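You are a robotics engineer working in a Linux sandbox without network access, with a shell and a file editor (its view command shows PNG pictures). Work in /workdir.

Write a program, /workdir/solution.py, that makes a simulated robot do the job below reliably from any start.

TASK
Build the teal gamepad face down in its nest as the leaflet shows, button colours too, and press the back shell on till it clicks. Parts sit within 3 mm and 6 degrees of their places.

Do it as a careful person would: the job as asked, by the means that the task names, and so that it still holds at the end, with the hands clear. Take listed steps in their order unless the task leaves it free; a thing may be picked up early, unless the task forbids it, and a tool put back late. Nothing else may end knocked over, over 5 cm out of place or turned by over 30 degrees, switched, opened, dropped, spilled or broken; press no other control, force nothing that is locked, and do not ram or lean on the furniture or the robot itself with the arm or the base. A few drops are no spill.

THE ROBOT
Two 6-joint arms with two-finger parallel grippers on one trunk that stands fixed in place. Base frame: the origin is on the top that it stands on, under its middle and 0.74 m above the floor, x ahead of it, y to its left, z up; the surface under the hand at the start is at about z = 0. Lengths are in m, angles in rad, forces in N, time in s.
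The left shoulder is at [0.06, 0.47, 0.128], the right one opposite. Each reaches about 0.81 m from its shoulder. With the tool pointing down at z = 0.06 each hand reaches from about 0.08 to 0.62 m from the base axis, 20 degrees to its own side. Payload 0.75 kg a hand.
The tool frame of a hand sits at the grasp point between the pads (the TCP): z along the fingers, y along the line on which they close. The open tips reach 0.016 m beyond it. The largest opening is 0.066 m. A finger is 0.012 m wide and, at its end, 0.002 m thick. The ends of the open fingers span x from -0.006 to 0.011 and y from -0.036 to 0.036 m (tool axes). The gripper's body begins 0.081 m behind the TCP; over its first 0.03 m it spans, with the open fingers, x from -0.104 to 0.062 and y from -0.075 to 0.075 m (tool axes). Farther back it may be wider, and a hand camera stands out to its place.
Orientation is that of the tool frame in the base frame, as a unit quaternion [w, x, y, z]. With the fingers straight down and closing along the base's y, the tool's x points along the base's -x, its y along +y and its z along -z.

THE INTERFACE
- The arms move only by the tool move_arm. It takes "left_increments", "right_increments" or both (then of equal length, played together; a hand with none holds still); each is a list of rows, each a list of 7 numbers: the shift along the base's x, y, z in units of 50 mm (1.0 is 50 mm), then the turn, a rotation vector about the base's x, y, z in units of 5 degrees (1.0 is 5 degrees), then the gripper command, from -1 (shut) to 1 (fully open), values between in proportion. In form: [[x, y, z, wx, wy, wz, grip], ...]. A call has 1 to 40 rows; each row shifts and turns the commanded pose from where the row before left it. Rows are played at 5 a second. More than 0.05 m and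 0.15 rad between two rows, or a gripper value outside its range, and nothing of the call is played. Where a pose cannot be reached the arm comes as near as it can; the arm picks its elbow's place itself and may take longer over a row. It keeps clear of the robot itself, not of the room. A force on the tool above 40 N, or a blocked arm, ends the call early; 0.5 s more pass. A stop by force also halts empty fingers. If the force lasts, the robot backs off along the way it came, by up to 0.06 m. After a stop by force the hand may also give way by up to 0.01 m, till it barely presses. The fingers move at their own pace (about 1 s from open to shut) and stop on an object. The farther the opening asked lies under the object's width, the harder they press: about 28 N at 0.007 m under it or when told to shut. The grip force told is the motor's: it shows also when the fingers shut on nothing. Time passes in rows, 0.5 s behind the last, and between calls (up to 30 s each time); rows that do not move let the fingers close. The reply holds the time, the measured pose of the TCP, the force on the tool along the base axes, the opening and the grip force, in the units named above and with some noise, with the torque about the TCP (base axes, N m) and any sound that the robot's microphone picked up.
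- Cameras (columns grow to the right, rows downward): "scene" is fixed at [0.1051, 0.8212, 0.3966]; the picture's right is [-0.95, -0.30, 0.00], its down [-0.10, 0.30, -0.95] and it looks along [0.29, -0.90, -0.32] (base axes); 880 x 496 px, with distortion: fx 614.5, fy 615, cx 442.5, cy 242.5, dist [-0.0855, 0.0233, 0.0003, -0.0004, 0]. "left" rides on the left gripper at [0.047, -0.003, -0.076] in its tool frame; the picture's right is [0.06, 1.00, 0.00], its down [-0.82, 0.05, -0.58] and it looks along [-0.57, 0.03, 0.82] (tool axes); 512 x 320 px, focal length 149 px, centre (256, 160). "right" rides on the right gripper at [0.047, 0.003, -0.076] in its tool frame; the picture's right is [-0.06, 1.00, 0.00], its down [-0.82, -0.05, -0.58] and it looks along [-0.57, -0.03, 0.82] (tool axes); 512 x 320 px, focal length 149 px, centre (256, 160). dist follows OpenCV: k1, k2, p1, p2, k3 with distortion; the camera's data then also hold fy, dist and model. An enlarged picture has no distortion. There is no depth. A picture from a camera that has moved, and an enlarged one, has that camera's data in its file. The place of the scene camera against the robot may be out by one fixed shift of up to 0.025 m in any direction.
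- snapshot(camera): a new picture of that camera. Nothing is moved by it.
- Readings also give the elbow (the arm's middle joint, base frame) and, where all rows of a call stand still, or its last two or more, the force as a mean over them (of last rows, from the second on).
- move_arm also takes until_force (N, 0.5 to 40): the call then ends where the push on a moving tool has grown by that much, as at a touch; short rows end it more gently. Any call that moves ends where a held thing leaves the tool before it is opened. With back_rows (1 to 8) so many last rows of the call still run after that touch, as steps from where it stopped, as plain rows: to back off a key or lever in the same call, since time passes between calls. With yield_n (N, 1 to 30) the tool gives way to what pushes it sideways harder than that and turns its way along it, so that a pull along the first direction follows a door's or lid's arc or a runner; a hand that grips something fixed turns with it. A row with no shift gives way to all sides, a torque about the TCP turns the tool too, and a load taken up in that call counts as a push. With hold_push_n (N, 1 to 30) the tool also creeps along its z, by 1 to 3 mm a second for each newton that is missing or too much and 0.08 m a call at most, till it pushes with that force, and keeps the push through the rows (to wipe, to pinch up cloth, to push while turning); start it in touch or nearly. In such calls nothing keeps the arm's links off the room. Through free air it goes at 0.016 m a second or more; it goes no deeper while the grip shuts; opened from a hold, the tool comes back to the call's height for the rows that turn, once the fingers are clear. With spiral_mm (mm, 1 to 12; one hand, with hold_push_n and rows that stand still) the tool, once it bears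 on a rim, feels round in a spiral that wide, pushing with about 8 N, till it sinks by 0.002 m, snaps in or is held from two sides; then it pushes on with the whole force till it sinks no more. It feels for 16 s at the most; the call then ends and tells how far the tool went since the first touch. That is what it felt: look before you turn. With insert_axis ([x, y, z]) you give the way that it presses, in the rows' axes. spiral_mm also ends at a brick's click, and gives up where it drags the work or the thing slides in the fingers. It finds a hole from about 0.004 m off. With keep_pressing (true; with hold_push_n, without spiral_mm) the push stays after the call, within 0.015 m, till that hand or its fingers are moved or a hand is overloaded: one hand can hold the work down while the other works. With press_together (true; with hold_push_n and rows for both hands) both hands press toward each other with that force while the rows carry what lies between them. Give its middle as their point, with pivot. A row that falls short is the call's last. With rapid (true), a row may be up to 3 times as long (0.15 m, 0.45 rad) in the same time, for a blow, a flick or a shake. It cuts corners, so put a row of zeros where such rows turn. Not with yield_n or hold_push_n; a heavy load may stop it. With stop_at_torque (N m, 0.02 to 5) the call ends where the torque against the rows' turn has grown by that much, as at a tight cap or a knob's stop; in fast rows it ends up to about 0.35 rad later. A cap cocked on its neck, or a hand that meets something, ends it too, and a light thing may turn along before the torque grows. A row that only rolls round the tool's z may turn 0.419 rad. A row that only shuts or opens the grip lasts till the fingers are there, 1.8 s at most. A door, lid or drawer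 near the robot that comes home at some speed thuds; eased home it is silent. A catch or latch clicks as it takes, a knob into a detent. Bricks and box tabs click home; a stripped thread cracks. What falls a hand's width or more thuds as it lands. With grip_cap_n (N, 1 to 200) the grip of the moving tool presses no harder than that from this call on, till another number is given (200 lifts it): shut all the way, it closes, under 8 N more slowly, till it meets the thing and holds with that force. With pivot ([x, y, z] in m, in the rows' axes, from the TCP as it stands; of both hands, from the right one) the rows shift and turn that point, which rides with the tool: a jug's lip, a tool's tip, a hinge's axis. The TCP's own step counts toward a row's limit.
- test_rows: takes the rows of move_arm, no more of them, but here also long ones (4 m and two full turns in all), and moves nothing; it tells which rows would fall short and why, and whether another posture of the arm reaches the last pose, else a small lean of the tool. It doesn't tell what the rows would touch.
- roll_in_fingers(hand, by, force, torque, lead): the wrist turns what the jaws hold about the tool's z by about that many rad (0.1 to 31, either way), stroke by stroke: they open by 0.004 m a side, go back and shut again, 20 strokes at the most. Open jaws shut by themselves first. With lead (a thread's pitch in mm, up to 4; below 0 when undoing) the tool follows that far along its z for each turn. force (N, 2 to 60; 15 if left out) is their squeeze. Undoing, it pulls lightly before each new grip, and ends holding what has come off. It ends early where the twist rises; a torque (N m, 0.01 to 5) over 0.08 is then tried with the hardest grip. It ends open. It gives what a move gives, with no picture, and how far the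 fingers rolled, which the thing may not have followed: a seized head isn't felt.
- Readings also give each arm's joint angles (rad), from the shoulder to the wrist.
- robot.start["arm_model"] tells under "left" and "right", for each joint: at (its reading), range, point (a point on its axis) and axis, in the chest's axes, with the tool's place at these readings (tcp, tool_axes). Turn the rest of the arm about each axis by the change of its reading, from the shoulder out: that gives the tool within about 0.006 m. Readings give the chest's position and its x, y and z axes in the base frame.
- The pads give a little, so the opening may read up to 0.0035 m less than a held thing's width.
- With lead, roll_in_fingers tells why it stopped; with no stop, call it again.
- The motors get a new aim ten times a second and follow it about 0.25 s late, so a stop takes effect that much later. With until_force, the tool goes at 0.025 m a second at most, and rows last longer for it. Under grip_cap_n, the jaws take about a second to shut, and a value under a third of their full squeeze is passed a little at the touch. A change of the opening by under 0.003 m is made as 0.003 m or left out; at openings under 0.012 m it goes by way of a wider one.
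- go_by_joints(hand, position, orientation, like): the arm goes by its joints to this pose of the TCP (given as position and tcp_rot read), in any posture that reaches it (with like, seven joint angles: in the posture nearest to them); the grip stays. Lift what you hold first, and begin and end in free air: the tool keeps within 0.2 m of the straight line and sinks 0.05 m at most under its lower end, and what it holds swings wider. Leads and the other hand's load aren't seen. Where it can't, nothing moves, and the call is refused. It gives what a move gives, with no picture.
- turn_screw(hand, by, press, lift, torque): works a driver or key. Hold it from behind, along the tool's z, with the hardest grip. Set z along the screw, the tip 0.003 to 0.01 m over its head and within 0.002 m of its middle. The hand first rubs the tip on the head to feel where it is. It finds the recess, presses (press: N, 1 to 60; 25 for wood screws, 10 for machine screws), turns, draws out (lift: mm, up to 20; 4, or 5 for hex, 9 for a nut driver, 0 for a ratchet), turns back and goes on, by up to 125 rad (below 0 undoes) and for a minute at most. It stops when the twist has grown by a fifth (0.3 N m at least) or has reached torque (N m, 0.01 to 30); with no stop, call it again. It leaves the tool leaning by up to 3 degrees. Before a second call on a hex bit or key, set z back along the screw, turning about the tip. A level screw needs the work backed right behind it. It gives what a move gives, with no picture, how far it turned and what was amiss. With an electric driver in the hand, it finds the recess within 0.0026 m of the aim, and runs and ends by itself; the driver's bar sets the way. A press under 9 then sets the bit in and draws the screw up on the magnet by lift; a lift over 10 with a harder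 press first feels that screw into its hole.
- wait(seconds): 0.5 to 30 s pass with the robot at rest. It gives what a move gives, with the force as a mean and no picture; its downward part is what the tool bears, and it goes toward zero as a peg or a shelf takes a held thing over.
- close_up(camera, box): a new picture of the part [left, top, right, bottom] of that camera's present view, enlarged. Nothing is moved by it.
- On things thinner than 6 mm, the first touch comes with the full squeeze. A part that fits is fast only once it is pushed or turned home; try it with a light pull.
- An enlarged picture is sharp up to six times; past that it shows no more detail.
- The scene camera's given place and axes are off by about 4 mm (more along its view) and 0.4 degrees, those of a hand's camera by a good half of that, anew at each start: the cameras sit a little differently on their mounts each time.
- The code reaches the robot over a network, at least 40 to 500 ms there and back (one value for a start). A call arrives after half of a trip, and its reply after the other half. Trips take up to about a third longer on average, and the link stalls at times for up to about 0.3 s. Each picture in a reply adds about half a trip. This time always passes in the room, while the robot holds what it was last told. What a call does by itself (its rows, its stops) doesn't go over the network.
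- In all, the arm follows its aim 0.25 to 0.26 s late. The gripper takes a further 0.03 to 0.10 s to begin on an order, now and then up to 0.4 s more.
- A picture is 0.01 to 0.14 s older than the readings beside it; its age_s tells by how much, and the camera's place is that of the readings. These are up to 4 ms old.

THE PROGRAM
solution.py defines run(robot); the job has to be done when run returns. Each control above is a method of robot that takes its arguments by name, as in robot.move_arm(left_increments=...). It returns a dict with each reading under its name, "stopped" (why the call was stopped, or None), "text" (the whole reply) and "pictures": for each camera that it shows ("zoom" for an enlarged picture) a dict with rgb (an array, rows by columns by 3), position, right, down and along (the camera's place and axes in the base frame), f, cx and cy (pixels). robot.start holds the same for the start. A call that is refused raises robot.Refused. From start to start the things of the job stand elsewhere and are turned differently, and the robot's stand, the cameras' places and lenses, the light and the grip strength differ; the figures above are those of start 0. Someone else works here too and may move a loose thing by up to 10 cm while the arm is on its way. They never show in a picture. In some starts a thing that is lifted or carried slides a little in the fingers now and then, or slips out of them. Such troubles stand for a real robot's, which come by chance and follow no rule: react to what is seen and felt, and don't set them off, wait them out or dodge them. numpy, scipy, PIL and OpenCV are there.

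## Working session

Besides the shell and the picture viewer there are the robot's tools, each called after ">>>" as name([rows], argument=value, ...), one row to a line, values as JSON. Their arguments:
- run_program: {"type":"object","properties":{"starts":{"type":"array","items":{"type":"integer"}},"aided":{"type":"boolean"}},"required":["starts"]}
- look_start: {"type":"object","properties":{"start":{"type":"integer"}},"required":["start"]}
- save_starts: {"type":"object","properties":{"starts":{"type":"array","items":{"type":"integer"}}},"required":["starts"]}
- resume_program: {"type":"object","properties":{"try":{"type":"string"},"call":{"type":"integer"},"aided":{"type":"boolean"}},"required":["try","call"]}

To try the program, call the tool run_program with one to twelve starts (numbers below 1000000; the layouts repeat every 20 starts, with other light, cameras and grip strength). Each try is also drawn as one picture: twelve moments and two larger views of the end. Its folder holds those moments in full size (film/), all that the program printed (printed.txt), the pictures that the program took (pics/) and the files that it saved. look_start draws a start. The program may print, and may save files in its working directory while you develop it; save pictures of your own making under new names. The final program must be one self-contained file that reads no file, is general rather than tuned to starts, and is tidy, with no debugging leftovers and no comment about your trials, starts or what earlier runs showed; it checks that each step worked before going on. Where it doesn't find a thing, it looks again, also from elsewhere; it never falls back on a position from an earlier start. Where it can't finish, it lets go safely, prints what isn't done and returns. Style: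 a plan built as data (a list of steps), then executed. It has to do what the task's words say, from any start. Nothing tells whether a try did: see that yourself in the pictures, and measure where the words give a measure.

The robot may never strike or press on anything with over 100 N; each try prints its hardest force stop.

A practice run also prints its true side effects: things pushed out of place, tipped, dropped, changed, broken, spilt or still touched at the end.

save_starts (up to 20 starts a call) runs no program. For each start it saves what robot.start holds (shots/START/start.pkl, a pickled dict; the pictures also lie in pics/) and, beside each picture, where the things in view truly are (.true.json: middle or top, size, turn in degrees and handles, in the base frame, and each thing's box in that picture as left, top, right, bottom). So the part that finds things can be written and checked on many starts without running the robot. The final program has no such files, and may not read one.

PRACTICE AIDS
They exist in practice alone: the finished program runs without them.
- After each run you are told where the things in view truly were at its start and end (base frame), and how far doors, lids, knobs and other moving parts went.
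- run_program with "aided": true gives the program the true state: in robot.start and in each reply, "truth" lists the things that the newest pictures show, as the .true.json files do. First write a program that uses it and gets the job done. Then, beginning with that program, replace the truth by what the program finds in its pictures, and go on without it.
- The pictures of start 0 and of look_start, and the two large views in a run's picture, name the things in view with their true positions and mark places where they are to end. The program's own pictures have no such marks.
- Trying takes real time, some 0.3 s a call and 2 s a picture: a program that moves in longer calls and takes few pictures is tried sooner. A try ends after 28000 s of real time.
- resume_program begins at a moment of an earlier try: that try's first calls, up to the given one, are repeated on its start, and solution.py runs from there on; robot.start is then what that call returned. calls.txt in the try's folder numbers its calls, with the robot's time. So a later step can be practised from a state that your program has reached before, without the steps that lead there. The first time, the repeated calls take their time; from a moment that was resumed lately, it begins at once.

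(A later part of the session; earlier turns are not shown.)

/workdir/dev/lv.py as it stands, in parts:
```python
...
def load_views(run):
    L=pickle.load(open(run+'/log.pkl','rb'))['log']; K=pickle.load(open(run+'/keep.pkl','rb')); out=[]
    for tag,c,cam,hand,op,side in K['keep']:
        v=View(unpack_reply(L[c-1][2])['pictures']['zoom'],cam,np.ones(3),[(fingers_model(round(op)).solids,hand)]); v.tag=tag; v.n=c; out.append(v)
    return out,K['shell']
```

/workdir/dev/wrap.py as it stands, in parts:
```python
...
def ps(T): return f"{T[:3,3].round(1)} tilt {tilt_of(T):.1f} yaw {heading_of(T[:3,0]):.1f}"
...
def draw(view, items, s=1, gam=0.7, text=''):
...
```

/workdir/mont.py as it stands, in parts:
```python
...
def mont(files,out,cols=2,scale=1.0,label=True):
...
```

```bash
cd /workdir; cat src/p5_planning.py src/p6_job.py
```

```text
# ----------------------------------------------------------------------------- planning

@lru_cache(None)
def hand_points(opening):
    """Points on the fingers, and on the underside of the rest of the hand."""
    backs = (0, 1, 2, 3.5, 5, 7, 9, 12, 15, 19, 24, 30, 37, 45)
    rings = np.concatenate([finger_points(opening, side, backs) for side in (1, -1)])
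    fingers = [rings + share * (np.roll(rings, 1, 1) - rings) for share in np.arange(6) / 6]
    span = opening / 2 + 62
    body = [grid(np.linspace(-29, 15, 4), np.linspace(-span, span, 15), -48),
            grid(np.linspace(-45, 60, 9), np.linspace(-85, 85, 14), -94),
            grid(np.linspace(-122, -45, 7), np.linspace(-45, 45, 8), -112),
            grid(np.linspace(38, 60, 3), np.linspace(-20, 20, 4), -86),
            np.c_[circle(55, corners=12), np.full(12, -200)]]
    return np.reshape(fingers, (-1, 3)), np.vstack(body)


class Terrain:
    """The height of everything on the bench, on a 1 mm grid, also widened by each margin."""
    CORNER, SHAPE, WIDEST_MARGIN = np.array([-80, -620]), (880, 1240), 12

    def __init__(self, things):
        heights = np.zeros(self.SHAPE, np.float32)
        for solids, pose in things:
            back = inv(pose)
            for solid in solids:
                cells = self.cells(apply(pose, solid.points))
                rows, columns = np.mgrid[tuple(map(slice, cells.min(0), cells.max(0) + 1))]
                above = np.stack([rows + self.CORNER[0], columns + self.CORNER[1], 0 * rows + 1000], -1)
                enter, leave = solid.span(apply(back, above), -back[:3, 2])
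                heights[rows, columns] = np.maximum(heights[rows, columns], np.where(enter < leave, 1000 - enter, 0))
        self.maps = [heights]
        for margin in range(self.WIDEST_MARGIN):
            shape = cv2.MORPH_CROSS if margin % 2 else cv2.MORPH_RECT
            self.maps.append(cv2.dilate(self.maps[-1], cv2.getStructuringElement(shape, (3, 3))))

    def cells(self, points):
        return np.clip(np.round(points[..., :2] - self.CORNER), 0, np.array(self.SHAPE) - 1).astype(int)

    def height(self, points, margin=0):
        cells = self.cells(points)
        return self.maps[margin][cells[..., 0], cells[..., 1]]

    def room(self, poses, points, headroom):
        """For each pose, the margin by which its points clear everything; -1 if they don't."""
        placed = points @ poses[..., :3, :3].swapaxes(-1, -2) + poses[..., None, :3, 3]
        cells = self.cells(placed)
        flat = cells[..., 0] * self.SHAPE[1] + cells[..., 1]
        return sum((placed[..., 2] > heights.take(flat) + min(margin, headroom) * 0.5).all(-1)
                   for margin, heights in enumerate(self.maps)) - 1

    def clearance(self, hands, opening):
        fingers, body = hand_points(round(opening))
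        return np.minimum(self.room(hands, fingers, 1), 2 * self.room(hands, body, 12) - 12)


def choose_route(arm, goal, terrain):
    """Poses that take the hand, and what it holds, up, across and down to the goal."""
    start = arm.pose
    best = None
    for height in (0, 50, 75, 100, 130, 165, 200):
        tops = [arm.within_reach(raised(end, max(0, height - end[2, 3]))) for end in (start, goal)]
        stops = [start, *tops, goal]
        legs = [(a, b) for a, b in zip(stops, stops[1:]) if norm(gap(a, b) * [1, 1, 1, 99, 99, 99]) > 1] or [(start, goal)]
        across = arm.line(*tops, 6)
        room = terrain.clearance(across, max(arm.grip, arm.opening))
        room = np.minimum(room, terrain.room(across, hand_points(round(arm.opening))[0], 12))
        if arm.load:
            part, held = arm.load
            room = np.minimum(room, terrain.room(across, apply(held, part.model.surface), 12))
        if best is None or room.min() > best[0]:
            best = room.min(), legs
        if room.min() >= 10:
            break
    if best[0] < 2:
        raise Trouble(f"no free way for the {arm.side} hand")
    return np.concatenate([arm.line(a, b, 30) for a, b in best[1]])


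def choose_viewpoint(arm, point, distance, terrain, slant=25, bearing=None):
    """A pose from which the camera sees the point from this far, and its cost.

    The line of sight should be `slant` degrees off the vertical and, if given, run along `bearing`.
    """
    azimuth, lean, aside = (a.ravel() for a in np.meshgrid(np.arange(-180, 180, 15), np.arange(-35, 26, 5), (6, 13, 20)))
    hands = hand_pose((0, 0, 0), azimuth, lean)
    sights = -(hands @ turned(Y, -aside))[:, :3, 2]
    hands[:, :3, 3] = point + distance * sights - hands[:, :3, :3] @ arm.mount[:3, 3]
    angles = arm.chain.inverse(hands) - arm.offsets
    cost = abs(aside - lean - slant) / 12 + abs(aside - 13) / 20 + abs(lean) / 60
    cost += (abs(angles - arm.angles) * [1, 1, 0.5, 0.4, 0.4, 0.4]).sum(1)
    if bearing is not None:
        cost += abs((azimuth - bearing + 180) % 360 - 180) / 25
    line = point + sights[:, None] * np.arange(10, 70, 4)[:, None]
    cost += 3 * (line[..., 2] < terrain.height(line, 4)).any(1)
    usable = np.flatnonzero(arm.chain.allows(angles))
    usable = usable[terrain.clearance(hands[usable], arm.grip) >= 10]
    if not len(usable):
        return None, np.inf
    best = usable[cost[usable].argmin()]
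    return hands[best], cost[best]


def fit_arms(arms, sightings, shell):
    """Find each arm's joint offsets from views of the front shell; gives the shell's pose.

    A sighting is an arm, its read joint angles and the shell's pose as its camera saw it.
    """
    floor = pose_of(FLOOR * Z)
    spreads = np.r_[0.25, 0.25, 0.5, np.radians([0.25, 0.25, 0.1])]
    expected = np.r_[300, 300, 0.2, np.tile([0.02] * 6 + [0.004] * 3, len(arms))]

    def unpack(values):
        own = values[3:].reshape(-1, 9)
        return (moved(shell, np.r_[values[:2], 0, 0, 0, values[2]]),
                {arm: (mine[:6], pose_of(turn=mine[6:]) @ arm.mount) for arm, mine in zip(arms, own)})

    def misses(values):
        place, settings = unpack(values)
        seen = [arm.chain.forward(angles + settings[arm][0]) @ settings[arm][1] @ pose for arm, angles, pose in sightings]
        return np.concatenate([gap(pose @ floor, place @ floor) / spreads for pose in seen] + [values / expected])

    place, settings = unpack(least_squares(misses, 0 * expected, x_scale=expected, loss="soft_l1", f_scale=3).x)
    for arm in arms:
        arm.offsets, arm.mount = settings[arm]
    return place


@dataclass
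class Grip:
    """A way to take a part: across `width`, with the fingertips at `place` in the part's frame."""
    width: float
    place: tuple
    azimuths: tuple = None      # None for a round part
    leans: tuple = (0, 60)      # against the part's own axis
    level: bool = False         # the fingertips' lower corner, not their middle, is at `place`


@dataclass(eq=False)
class Part:
    name: str
    model: Model
    grips: list
    rests: list                 # (tilt, spin, handicap) in which it may be found lying
    ways: int                   # in how many ways round it fits its seat
    entry: float                # how far above its seat it first meets the shell
    release: float              # how far above its seat it is let go
    seat: np.ndarray = None     # in the front shell's frame
    pose: np.ndarray = None     # None while it isn't known
    seated: bool = False

    def seats(self, shell):
        return shell @ self.seat @ turned(Z, np.arange(self.ways) * 360 / self.ways)

    def corners(self, pose, spare):
        """Points around the part, for framing a picture."""
        low, high = self.model.points.min(0) - spare, self.model.points.max(0) + spare
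        return apply(pose, np.vstack([grid((low[0], high[0]), (low[1], high[1]), z) for z in (low[2] + spare, high[2] - spare)]))


def resting(model, poses, places):
    """The poses, shifted so that the model's middle is over each place and its lowest point level with it."""
    poses = np.array(np.broadcast_arrays(poses, pose_of(places))[0])
    turns = poses[..., :3, :3]
    poses[..., :3, 3] = places - (turns @ model.middle) * (X + Y)
    poses[..., 2, 3] -= (turns[..., 2, :] @ model.points.T).min(-1)
    return poses


@dataclass
class Transfer:
    arm: Arm
    grasp: np.ndarray           # the hand in the part's frame
    width: float
    opening: float
    target: np.ndarray          # where the part goes
    cost: float


def strain(arm, hands):
    """How awkward poses of the hand are for the arm; infinite where it cannot work."""
    angles = arm.chain.inverse(hands) - arm.offsets
    lean = 180 - tilt_of(hands)
    cost = (lean / 22) ** 2 + 4 * np.maximum(0, 0.85 - angles[..., 2]) + 0.25 * abs(angles[..., 5])
    return np.where(arm.chain.allows(angles) & arm.reaches(raised(hands, 22)) & (lean < 52), cost, np.inf)


def tightness(clearance):
    return np.where(clearance < 0, np.inf, 5 / (1 + np.maximum(clearance, 0)) ** 1.3)


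def pick_choices(part, arm, terrain):
    """The grasps by which this arm can take the part where it lies: (cost, grasp, width, opening)."""
    choices = []
    for grip in part.grips:
        azimuths = grip.azimuths or heading_of(part.pose[2, :3]) + np.arange(0, 360, 15)
        leans = [lean for lean in range(-175, 181, 5) if grip.leans[0] <= abs(lean) <= grip.leans[1]]
        azimuth, lean = (a.ravel() for a in np.meshgrid(azimuths, leans))
        places = grip.place + grip.level * 4.6 * abs(np.sin(np.radians(lean)))[:, None] * Z
        grasps = hand_pose(places, azimuth, lean)
        costs = strain(arm, part.pose @ grasps) + 20 * (part.pose @ grasps)[:, 2, 1] ** 2
        grasps, costs = grasps[costs < np.inf], costs[costs < np.inf]
        if len(grasps):
            openings = np.minimum(grip.width + np.array([12, 8, 5]), WIDEST)
            extra = np.array([tightness(terrain.clearance(part.pose @ grasps, opening)) + 0.5 * k
                              for k, opening in enumerate(openings)])
            choices += [(cost, grasp, grip.width, openings[k])
                        for cost, grasp, k in zip(costs + extra.min(0), grasps, extra.argmin(0)) if cost < np.inf]
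    return sorted(choices, key=lambda choice: choice[0])


def best_transfer(arm, choices, targets_for, terrain):
    """The cheapest pair of a grasp and a target; `targets_for` gives a grasp's targets and their costs."""
    best = None
    for cost, grasp, width, opening in choices:
        if best and cost >= best.cost:
            break
        targets, costs = targets_for(grasp)
        costs = cost + costs + strain(arm, targets @ grasp)
        order = [k for k in np.argsort(costs)[:40] if costs[k] < (best.cost if best else np.inf)]
        if order:
            costs = costs[order] + tightness(terrain.clearance(targets[order] @ grasp, min(width + 5, WIDEST)))
            if costs.min() < (best.cost if best else np.inf):
                best = Transfer(arm, grasp, width, opening, targets[order[costs.argmin()]], costs.min())
    return best


# ---------------------------------------------------------------------------------- job

class Builder:
    """Knows what is on the bench, and does the steps of the plan."""

    def __init__(self, robot):
        self.robot = robot
        self.arms = [Arm(robot, side) for side in ("left", "right")]
        self.shell_model, self.fittings = front_shell_model(), shell_fittings() + board_fittings()
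        self.shell = None           # the pose of the front shell and its work board
        self.leaflet = None
        self.parts = []
        self.parked = set()

    def terrain(self, without=None):
        """The bench as far as it is known; what isn't known yet is given a wide berth."""
        things = [([prism(circle(60, corners=12), 0, 600)], np.eye(4))]
        if self.shell is None:
            return Terrain(things + [([prism(rectangle(400, 600, (400, 0)), 0, 90)], np.eye(4))])
        things.append((self.shell_model.solids + self.fittings, self.shell))
        things.append(([Solid(np.vstack([grid((135, 400), (-350, 350)), grid((235, 400), (-350, 350), 270)]))], self.shell))
        things.append(([prism(rectangle(400, 600), 0, 45)], self.shell))
        return Terrain(things)

    def travel(self, arm, goal, terrain=None):
        """Move a hand to a pose by a free way, with the other one parked."""
        for other in self.arms:
            if other is not arm:
                self.park(other)
        self.parked.discard(arm)
        arm.follow(choose_route(arm, goal, terrain or self.terrain()))

    def park(self, arm):
        if arm not in self.parked:
            side = np.sign(arm.chain.shoulder[1])
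            arm.follow(choose_route(arm, hand_pose((260, 370 * side, 190), -20 * side, 0), self.terrain()))
            self.parked.add(arm)

    def calibrate(self):
        """Measure each arm's friction, camera mount and joint offsets on the front shell."""
        sightings = []
        for arm in self.arms:
            side = np.sign(arm.chain.shoulder[1])
            for x, y in ((270, 70), (220, 0), (330, 130), (180, 150)):
                self.travel(arm, hand_pose((x, y * side, 190), -25 * side, -10))
                if not arm.friction.any():
                    arm.learn_friction()
                view = arm.look(grid((0, 600), (-600, 600)))
                fit = find_shell(self.shell_model, view)
                if fit.quality > 0.55 and self.measure_fingers(arm):
                    break
            else:
                raise Trouble(f"the {arm.side} camera does not find the front shell")
            if self.shell is None:
                self.shell = pose_of(fit.pose[:3, 3] * (X + Y)) @ turned(Z, heading_of(fit.pose[:3, 0]))
            pose, count = fit.pose, 0
            for distance, slant, bearing in [(0, 0, 0), (210, 30, -50), (190, 35, 20), (190, 25, -120), (170, 40, -70),
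                                             (230, 30, -20), (230, 30, -90)]:
                if distance:
                    hand, _ = choose_viewpoint(arm, apply(self.shell, (-22, 0, RIM)), distance, self.terrain(), slant, bearing * side)
                    self.travel(arm, hand)
                view = arm.look(apply(pose @ pose_of(-20 * X), grid((-65, 65), (-95, 95), RIM)))
                fit = refine(self.shell_model, pose, [view], (6, 4, 2, 1, 0.6, 0.4), belief(pose, 10, 3))
                if fit.quality > 0.6:
                    sightings.append((arm, arm.angles, inv(view.camera) @ fit.pose))
                    pose = self.shell = fit_arms(self.arms, sightings, self.shell)
                    count += 1
                if count == 5:
                    break
            if count < 3:
                raise Trouble(f"the {arm.side} arm could not be calibrated")

    def measure_fingers(self, arm):
        """Find where the camera sits against the fingertips."""
        views = []
        for opening in (54, 36):
            arm.set_grip(opening)
            view = arm.look(apply(arm.pose, grid((-16, 12), (-opening / 2 - 14, opening / 2 + 14))))
            view.camera, view.covers, view.rgb = arm.mount, [], 16 * np.sqrt(view.rgb)
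            views.append(refine(fingers_model(arm.opening), np.eye(4), [view], (6, 4, 2, 1, 0.5, 0.5), belief(np.eye(4), 3, 0.2)))
        good = [gap(fit.pose, np.eye(4)) for fit in views if fit.quality > 0.75]
        if good:
            arm.mount = inv(moved(np.eye(4), np.mean(good, 0))) @ arm.mount
        return bool(good)
```

```bash
cd /workdir; cat dev/build.sh dev/wrap.py dev/replay.py dev/ed.py dev/lv.py dev/x1.py mont.py
```

```text
#!/bin/bash
# build.sh [experiment.py]  -> dev solution ; build.sh final -> clean solution
cd /workdir
if [ "$1" = final ]; then cat src/p*.py > solution.py; else cat src/p*.py dev/wrap.py $1 > solution.py; fi
python3 -m py_compile solution.py && rm -rf __pycache__


# ===== dev wrapper =====
import pickle, time, traceback, sys, os
np.set_printoptions(precision=2, suppress=True, linewidth=200)
LOG = []; DBG = []; SAVE = True
def ps(T): return f"{T[:3,3].round(1)} tilt {tilt_of(T):.1f} yaw {heading_of(T[:3,0]):.1f}"
def pack(r):
    r = dict(r)
    if r.get('pictures'):
        r['pictures'] = {k: {**p, 'rgb': cv2.imencode('.png', p['rgb'], [cv2.IMWRITE_PNG_COMPRESSION, 1])[1]} for k, p in r['pictures'].items()}
    return r
def unpack_reply(r):
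    r = dict(r)
    if r.get('pictures'):
        r['pictures'] = {k: {**p, 'rgb': cv2.imdecode(p['rgb'], 1)} for k, p in r['pictures'].items()}
    return r
class Logged:
    def __init__(s, robot): s.r = robot; s.start = robot.start; s.Refused = robot.Refused; s.t = 0
    def __getattr__(s, name):
        if name.startswith('__'): raise AttributeError(name)
        def call(**k):
            r = getattr(s.r, name)(**k); LOG.append((name, k, pack(r))); s.t = r.get('time_s', s.t)
            if r.get('stopped'): say('STOPPED', r['stopped'])
            for key in r:
                if 'sound' in key and r[key]: say('SOUND', key, r[key])
            return r
        return call
    def __reduce__(s): return (str, ('robot',))
ROBOT = None
def say(*a): print(f"[{len(LOG)} {ROBOT.t if ROBOT else 0:.0f}s]", *a)
def draw(view, items, s=1, gam=0.7, text=''):
    im = (255*np.clip(view.rgb[..., ::-1]/255, 0, 1)**gam).astype(np.uint8); im = cv2.resize(im, None, fx=s, fy=s, interpolation=cv2.INTER_CUBIC)
    for model, pose in items:
        if isinstance(model, list):
            for so in model:
                h = cv2.convexHull(np.round(np.clip(view.project(apply(pose, so.points))*s-0.5, -4000, 4000)*8).astype(np.int32)); cv2.polylines(im, [h], True, (0, 200, 255), 1, cv2.LINE_AA, 3)
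            continue
        e, a = visible_edges(model, pose, view)
        if len(e) == 0: continue
        sc = view.scale_at(apply(pose, model.middle))
        n, t, st = match_edges(e, a, pose, view, max(2, .4*sc)); uv = view.project(apply(pose, e['at'])); miss = abs(((t-uv)*n).sum(1))
        for p, m, w in zip(uv, miss, st): cv2.circle(im, tuple(np.round((p*s-0.5)*8).astype(int)), 6, (0, 255, 0) if m < max(.8, .2*sc) and w > 0.3 else (255, 0, 255), -1, cv2.LINE_AA, 3)
    cv2.putText(im, text, (3, 14), 0, 0.45, (0, 255, 255), 1)
    return im
_look = Arm.look
VIEWS = {}
def look(self, *a, **k):
    v = _look(self, *a, **k); v.call = len(LOG); v.arm = self.side; v.angles = self.angles
    return v
Arm.look = look
_refine = refine
def refine(model, pose, views, *a, **k):
    f = _refine(model, pose, views, *a, **k)
    for v in views:
        if hasattr(v, 'call'):
            key = (v.call, id(model))
            if key not in VIEWS or VIEWS[key][0] < f.quality + 0.1:
                VIEWS[key] = (f.quality, cv2.imencode('.jpg', draw(v, [(model, f.pose)], text=f"{v.call} {v.arm[0]} q{f.quality:.2f} n{f.count} {ps(f.pose)}"), [1, 88])[1])
    return f
_run = globals().get('run')
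def run(robot):
    global ROBOT
    t = time.time(); ROBOT = Logged(robot)
    try: globals().get('experiment', _run)(ROBOT)
    except Exception: traceback.print_exc(file=sys.stdout)
    finally:
        if SAVE: pickle.dump(dict(start=pack(robot.start), log=LOG), open('log.pkl', 'wb'))
        os.makedirs('dbg', exist_ok=True); seen = {}
        for (c, _), (q, b) in VIEWS.items():
            seen[c] = seen.get(c, -1)+1; open(f'dbg/{c:04d}_{seen[c]}.jpg', 'wb').write(b.tobytes())
        say('real', round(time.time()-t), 'cpu', round(time.process_time()))
"""replay.py RUN [experiment.py]: run the present sources against a logged try"""
import glob,pickle,sys,os
run_dir=os.path.abspath(sys.argv[1]) if __name__=='__main__' else None
for _f in sorted(glob.glob('/workdir/src/p*.py'))+['/workdir/dev/wrap.py']+([os.path.abspath(a) for a in sys.argv[2:]] if __name__=='__main__' else []): exec(compile(open(_f).read(),_f,'exec'))
class Replay:
    class Refused(Exception): pass
    def __init__(s,d):
        L=pickle.load(open(d+'/log.pkl','rb')); s.start=unpack_reply(L['start']); s.log=L['log']; s.i=0
    def __getattr__(s,name):
        def call(**k):
            if s.i>=len(s.log) or s.log[s.i][0]!=name: raise SystemExit(f'replay diverges at {s.i+1}: {name}')
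            s.i+=1; return unpack_reply(s.log[s.i-1][2])
        return call
if __name__=='__main__':
    SAVE=False; os.makedirs('/tmp/rp',exist_ok=True); os.chdir('/tmp/rp'); os.system('rm -rf dbg'); run(Replay(run_dir))

def sub(path,old,new,count=1):
    path='/workdir/src/'+path; s=open(path).read(); assert old in s,(path,old); open(path,'w').write(s.replace(old,new,count))
def cut(path,start,end,new):
    path='/workdir/src/'+path; s=open(path).read(); i=s.index(start); j=s.index(end,i+1) if end else len(s); open(path,'w').write(s[:i]+new+s[j:])
from replay import *
sys.path.insert(0,'/workdir')
from mont import mont
def load_views(run):
    L=pickle.load(open(run+'/log.pkl','rb'))['log']; K=pickle.load(open(run+'/keep.pkl','rb')); out=[]
    for tag,c,cam,hand,op,side in K['keep']:
        v=View(unpack_reply(L[c-1][2])['pictures']['zoom'],cam,np.ones(3),[(fingers_model(round(op)).solids,hand)]); v.tag=tag; v.n=c; out.append(v)
    return out,K['shell']

def experiment(robot):
    B = Builder(robot); B.calibrate(); keep = []
    say('shell', ps(B.shell))
    for a in B.arms: say(a.side, 'off', a.offsets*1e3, 'fr', a.friction*1e3, 'mount', a.mount[:3,3])
    T = B.terrain()
    def shot(arm, pt, d, r, tag, **k):
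        hand, c = choose_viewpoint(arm, pt, d, T, **k)
        if hand is None: say('no viewpoint', pt); return
        B.travel(arm, hand, T); e = gap(hand, arm.pose)
        v = arm.look(pt + grid((-r, r), (-r, r))); keep.append((tag, len(LOG), v.camera, arm.pose, arm.opening, arm.side))
        say(tag, pt, 'cost', round(c, 1), 'land', e*[1,1,1,57,57,57])
    for arm, ys in ((B.arms[1], (-280, -140, 0)), (B.arms[0], (0, 140, 280))):
        for k, y in enumerate(ys):
            for x in (-150, -10, 120)[::1 if k % 2 == 0 else -1]:
                shot(arm, apply(B.shell, (x, y, 10)), 240, 80, 'survey')
        side = 1 if arm.side == 'left' else -1
        for y in (60, -40):
            B.travel(arm, hand_pose((B.shell[0,3]+20, B.shell[1,3]+y*side+60*side, 190), 0, -30), T)
            for pts in (grid((0, 2000), (-2000, 2000)), apply(B.shell, np.vstack([grid((160,), (-260, 260)), grid((330,), (-260, 260), 270)]))):
                v = arm.look(pts); keep.append(('leaflet', len(LOG), v.camera, arm.pose, arm.opening, arm.side))
        rng = np.random.default_rng(1)
        for k in range(4):
            goal = hand_pose(apply(B.shell, (0, 40*side, 70)) + rng.uniform(-1, 1, 3)*[30, 20, 8], rng.uniform(-90, 0)*side, -12)
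            if not arm.reaches(goal): continue
            B.travel(arm, goal, Terrain([])); errs = [arm.miss(goal)]
            for i in range(6):
                if errs[-1] < 0.25: break
                arm.slide_to(goal); errs.append(arm.miss(goal))
                if k == 0: say((arm.solve(goal)-arm.offsets-arm.angles)*1e3, arm.way)
            g2 = raised(goal, -10); arm.slide_to(g2, 4)
            say('settle', np.array(errs), 'descent', gap(g2, arm.pose)*[1,1,1,57,57,57])
    pickle.dump(dict(keep=keep, shell=B.shell), open('keep.pkl', 'wb'))
import sys,cv2,numpy as np
def mont(files,out,cols=2,scale=1.0,label=True):
    ims=[]
    for f in files:
        im=cv2.imread(f) if isinstance(f,str) else f
        if scale!=1: im=cv2.resize(im,None,fx=scale,fy=scale,interpolation=cv2.INTER_AREA if scale<1 else cv2.INTER_CUBIC)
        if label and isinstance(f,str): 
            im=im.copy(); cv2.putText(im,f[-28:],(3,14),0,0.45,(0,255,255),1)
        ims.append(im)
    h=max(i.shape[0] for i in ims); w=max(i.shape[1] for i in ims)
    rows=(len(ims)+cols-1)//cols
    M=np.zeros((rows*h,cols*w,3),np.uint8)
    for k,i in enumerate(ims):
        M[k//cols*h:k//cols*h+i.shape[0],k%cols*w:k%cols*w+i.shape[1]]=i
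    cv2.imwrite(out,M)
if __name__=='__main__':
    mont(sys.argv[4:],sys.argv[1],int(sys.argv[2]),float(sys.argv[3]))
```

View /workdir/start0/pics/000_scene.png

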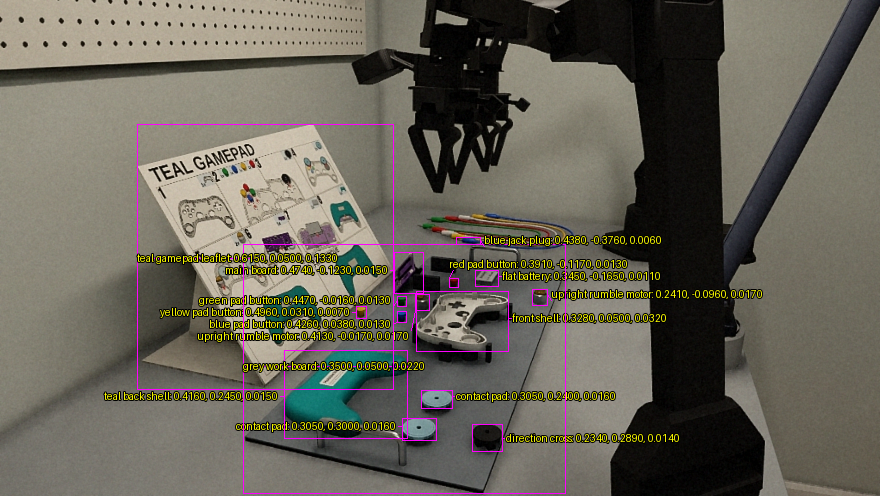

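```bash
cd /workdir/dev; cat > /tmp/a.py <<'E'
import sys; sys.path.insert(0,'/workdir/dev')
from lv import *
V,shell=load_views('/workdir/runs/010_start6')
print(len(V),[(v.tag,v.n) for v in V]); print(ps(shell))
mont([draw(v,[],text=str(k)) for k,v in enumerate(V)],'/workdir/v/a.png',5,0.6)
E
python3 /tmp/a.py; ls /workdir/shots/6 /workdir/shots/6/pics; python3 -c "
import json;d=json.load(open('/workdir/shots/6/pics/'+[f for f in __import__('os').listdir('/workdir/shots/6/pics') if 'scene.true' in f][0]))
for t in (d if isinstance(d,list) else d.get('things',d)): print(t)"
```

```text
26 [('survey', 38), ('survey', 40), ('survey', 42), ('survey', 44), ('survey', 46), ('survey', 48), ('survey', 50), ('survey', 52), ('survey', 54), ('leaflet', 56), ('leaflet', 57), ('leaflet', 59), ('leaflet', 60), ('survey', 95), ('survey', 97), ('survey', 99), ('survey', 101), ('survey', 103), ('survey', 105), ('survey', 107), ('survey', 109), ('survey', 111), ('leaflet', 113), ('leaflet', 114), ('leaflet', 116), ('leaflet', 117)]
[301.   1.   0.] tilt 0.0 yaw 0.5
/workdir/shots/6:
pics
start.pkl

/workdir/shots/6/pics:
000_left.json
000_left.png
000_left.true.json
000_right.json
000_right.png
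000_right.true.json
000_scene.json
000_scene.png
000_scene.true.json
{'name': 'red pad button', 'centre': [0.369, 0.036, 0.013], 'size': [0.014, 0.014, 0.013], 'yaw': -77.0, 'tilt': 0, 'foot_top_z': [0.006, 0.019], 'box': [438, 206, 446, 216]}
{'name': 'yellow pad button', 'centre': [0.316, -0.091, 0.013], 'size': [0.014, 0.014, 0.013], 'yaw': -153.0, 'tilt': 0, 'foot_top_z': [0.006, 0.019], 'box': [514, 227, 523, 236]}
{'name': 'blue pad button', 'centre': [0.419, 0.018, 0.013], 'size': [0.014, 0.014, 0.013], 'yaw': 178.0, 'tilt': 0, 'foot_top_z': [0.006, 0.019], 'box': [445, 179, 453, 189]}
{'name': 'green pad button', 'centre': [0.36, 0.072, 0.013], 'size': [0.014, 0.014, 0.013], 'yaw': -54.0, 'tilt': 0, 'foot_top_z': [0.006, 0.019], 'box': [418, 213, 426, 223]}
{'name': 'direction cross', 'centre': [0.189, 0.091, 0.014], 'size': [0.03, 0.03, 0.017], 'yaw': -79.0, 'tilt': 0, 'foot_top_z': [0.006, 0.023], 'box': [411, 306, 430, 324]}
{'name': 'contact pad', 'centre': [0.255, 0.19, 0.016], 'size': [0.035, 0.033, 0.004], 'yaw': -90.0, 'tilt': 0, 'foot_top_z': [0.014, 0.018], 'box': [348, 272, 368, 293]}
{'name': 'contact pad', 'centre': [0.255, 0.25, 0.016], 'size': [0.035, 0.033, 0.004], 'yaw': -90.0, 'tilt': 0, 'foot_top_z': [0.014, 0.018], 'box': [312, 276, 333, 297]}
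{'name': 'main board', 'centre': [0.38, -0.185, 0.022], 'size': [0.12, 0.048, 0.031], 'yaw': -90.0, 'tilt': 0, 'foot_top_z': [0.007, 0.038], 'box': [531, 173, 603, 206]}
{'name': 'flat battery', 'centre': [0.295, -0.215, 0.011], 'size': [0.05, 0.03, 0.009], 'yaw': -90.0, 'tilt': 0, 'foot_top_z': [0.006, 0.015], 'box': [574, 226, 606, 246]}
{'name': 'upright rumble motor', 'centre': [0.443, -0.179, 0.013], 'size': [0.022, 0.022, 0.021], 'yaw': 29.0, 'tilt': 15, 'foot_top_z': [-0.001, 0.027], 'box': [548, 157, 562, 170]}
{'name': 'upright rumble motor', 'centre': [0.141, -0.037, 0.011], 'size': [0.022, 0.022, 0.021], 'yaw': -147.0, 'tilt': 0, 'foot_top_z': [0.0, 0.021], 'box': [494, 328, 509, 343]}
{'name': 'teal back shell', 'centre': [0.366, 0.195, 0.015], 'size': [0.165, 0.103, 0.018], 'yaw': -90.0, 'tilt': 0, 'foot_top_z': [0.006, 0.024], 'box': [305, 192, 400, 255]}
{'name': 'front shell', 'centre': [0.278, 0.0, 0.032], 'size': [0.165, 0.103, 0.02], 'yaw': -90.0, 'tilt': 0, 'foot_top_z': [0.022, 0.042], 'box': [421, 223, 521, 288]}
{'name': 'grey work board', 'centre': [0.3, 0.0, 0.022], 'size': [0.62, 0.26, 0.043], 'yaw': -90.0, 'tilt': 0, 'foot_top_z': [0.0, 0.044], 'box': [287, 164, 659, 341]}
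{'name': 'teal gamepad leaflet', 'centre': [0.565, 0.0, 0.133], 'size': [0.42, 0.193, 0.265], 'yaw': -90.0, 'tilt': 0, 'foot_top_z': [0.0, 0.265], 'box': [306, -20, 585, 171]}
{'name': 'blue jack plug', 'centre': [0.388, -0.426, 0.006], 'size': [0.012, 0.012, 0.05], 'yaw': -90.0, 'tilt': 90, 'foot_top_z': [0.0, 0.012]}
```

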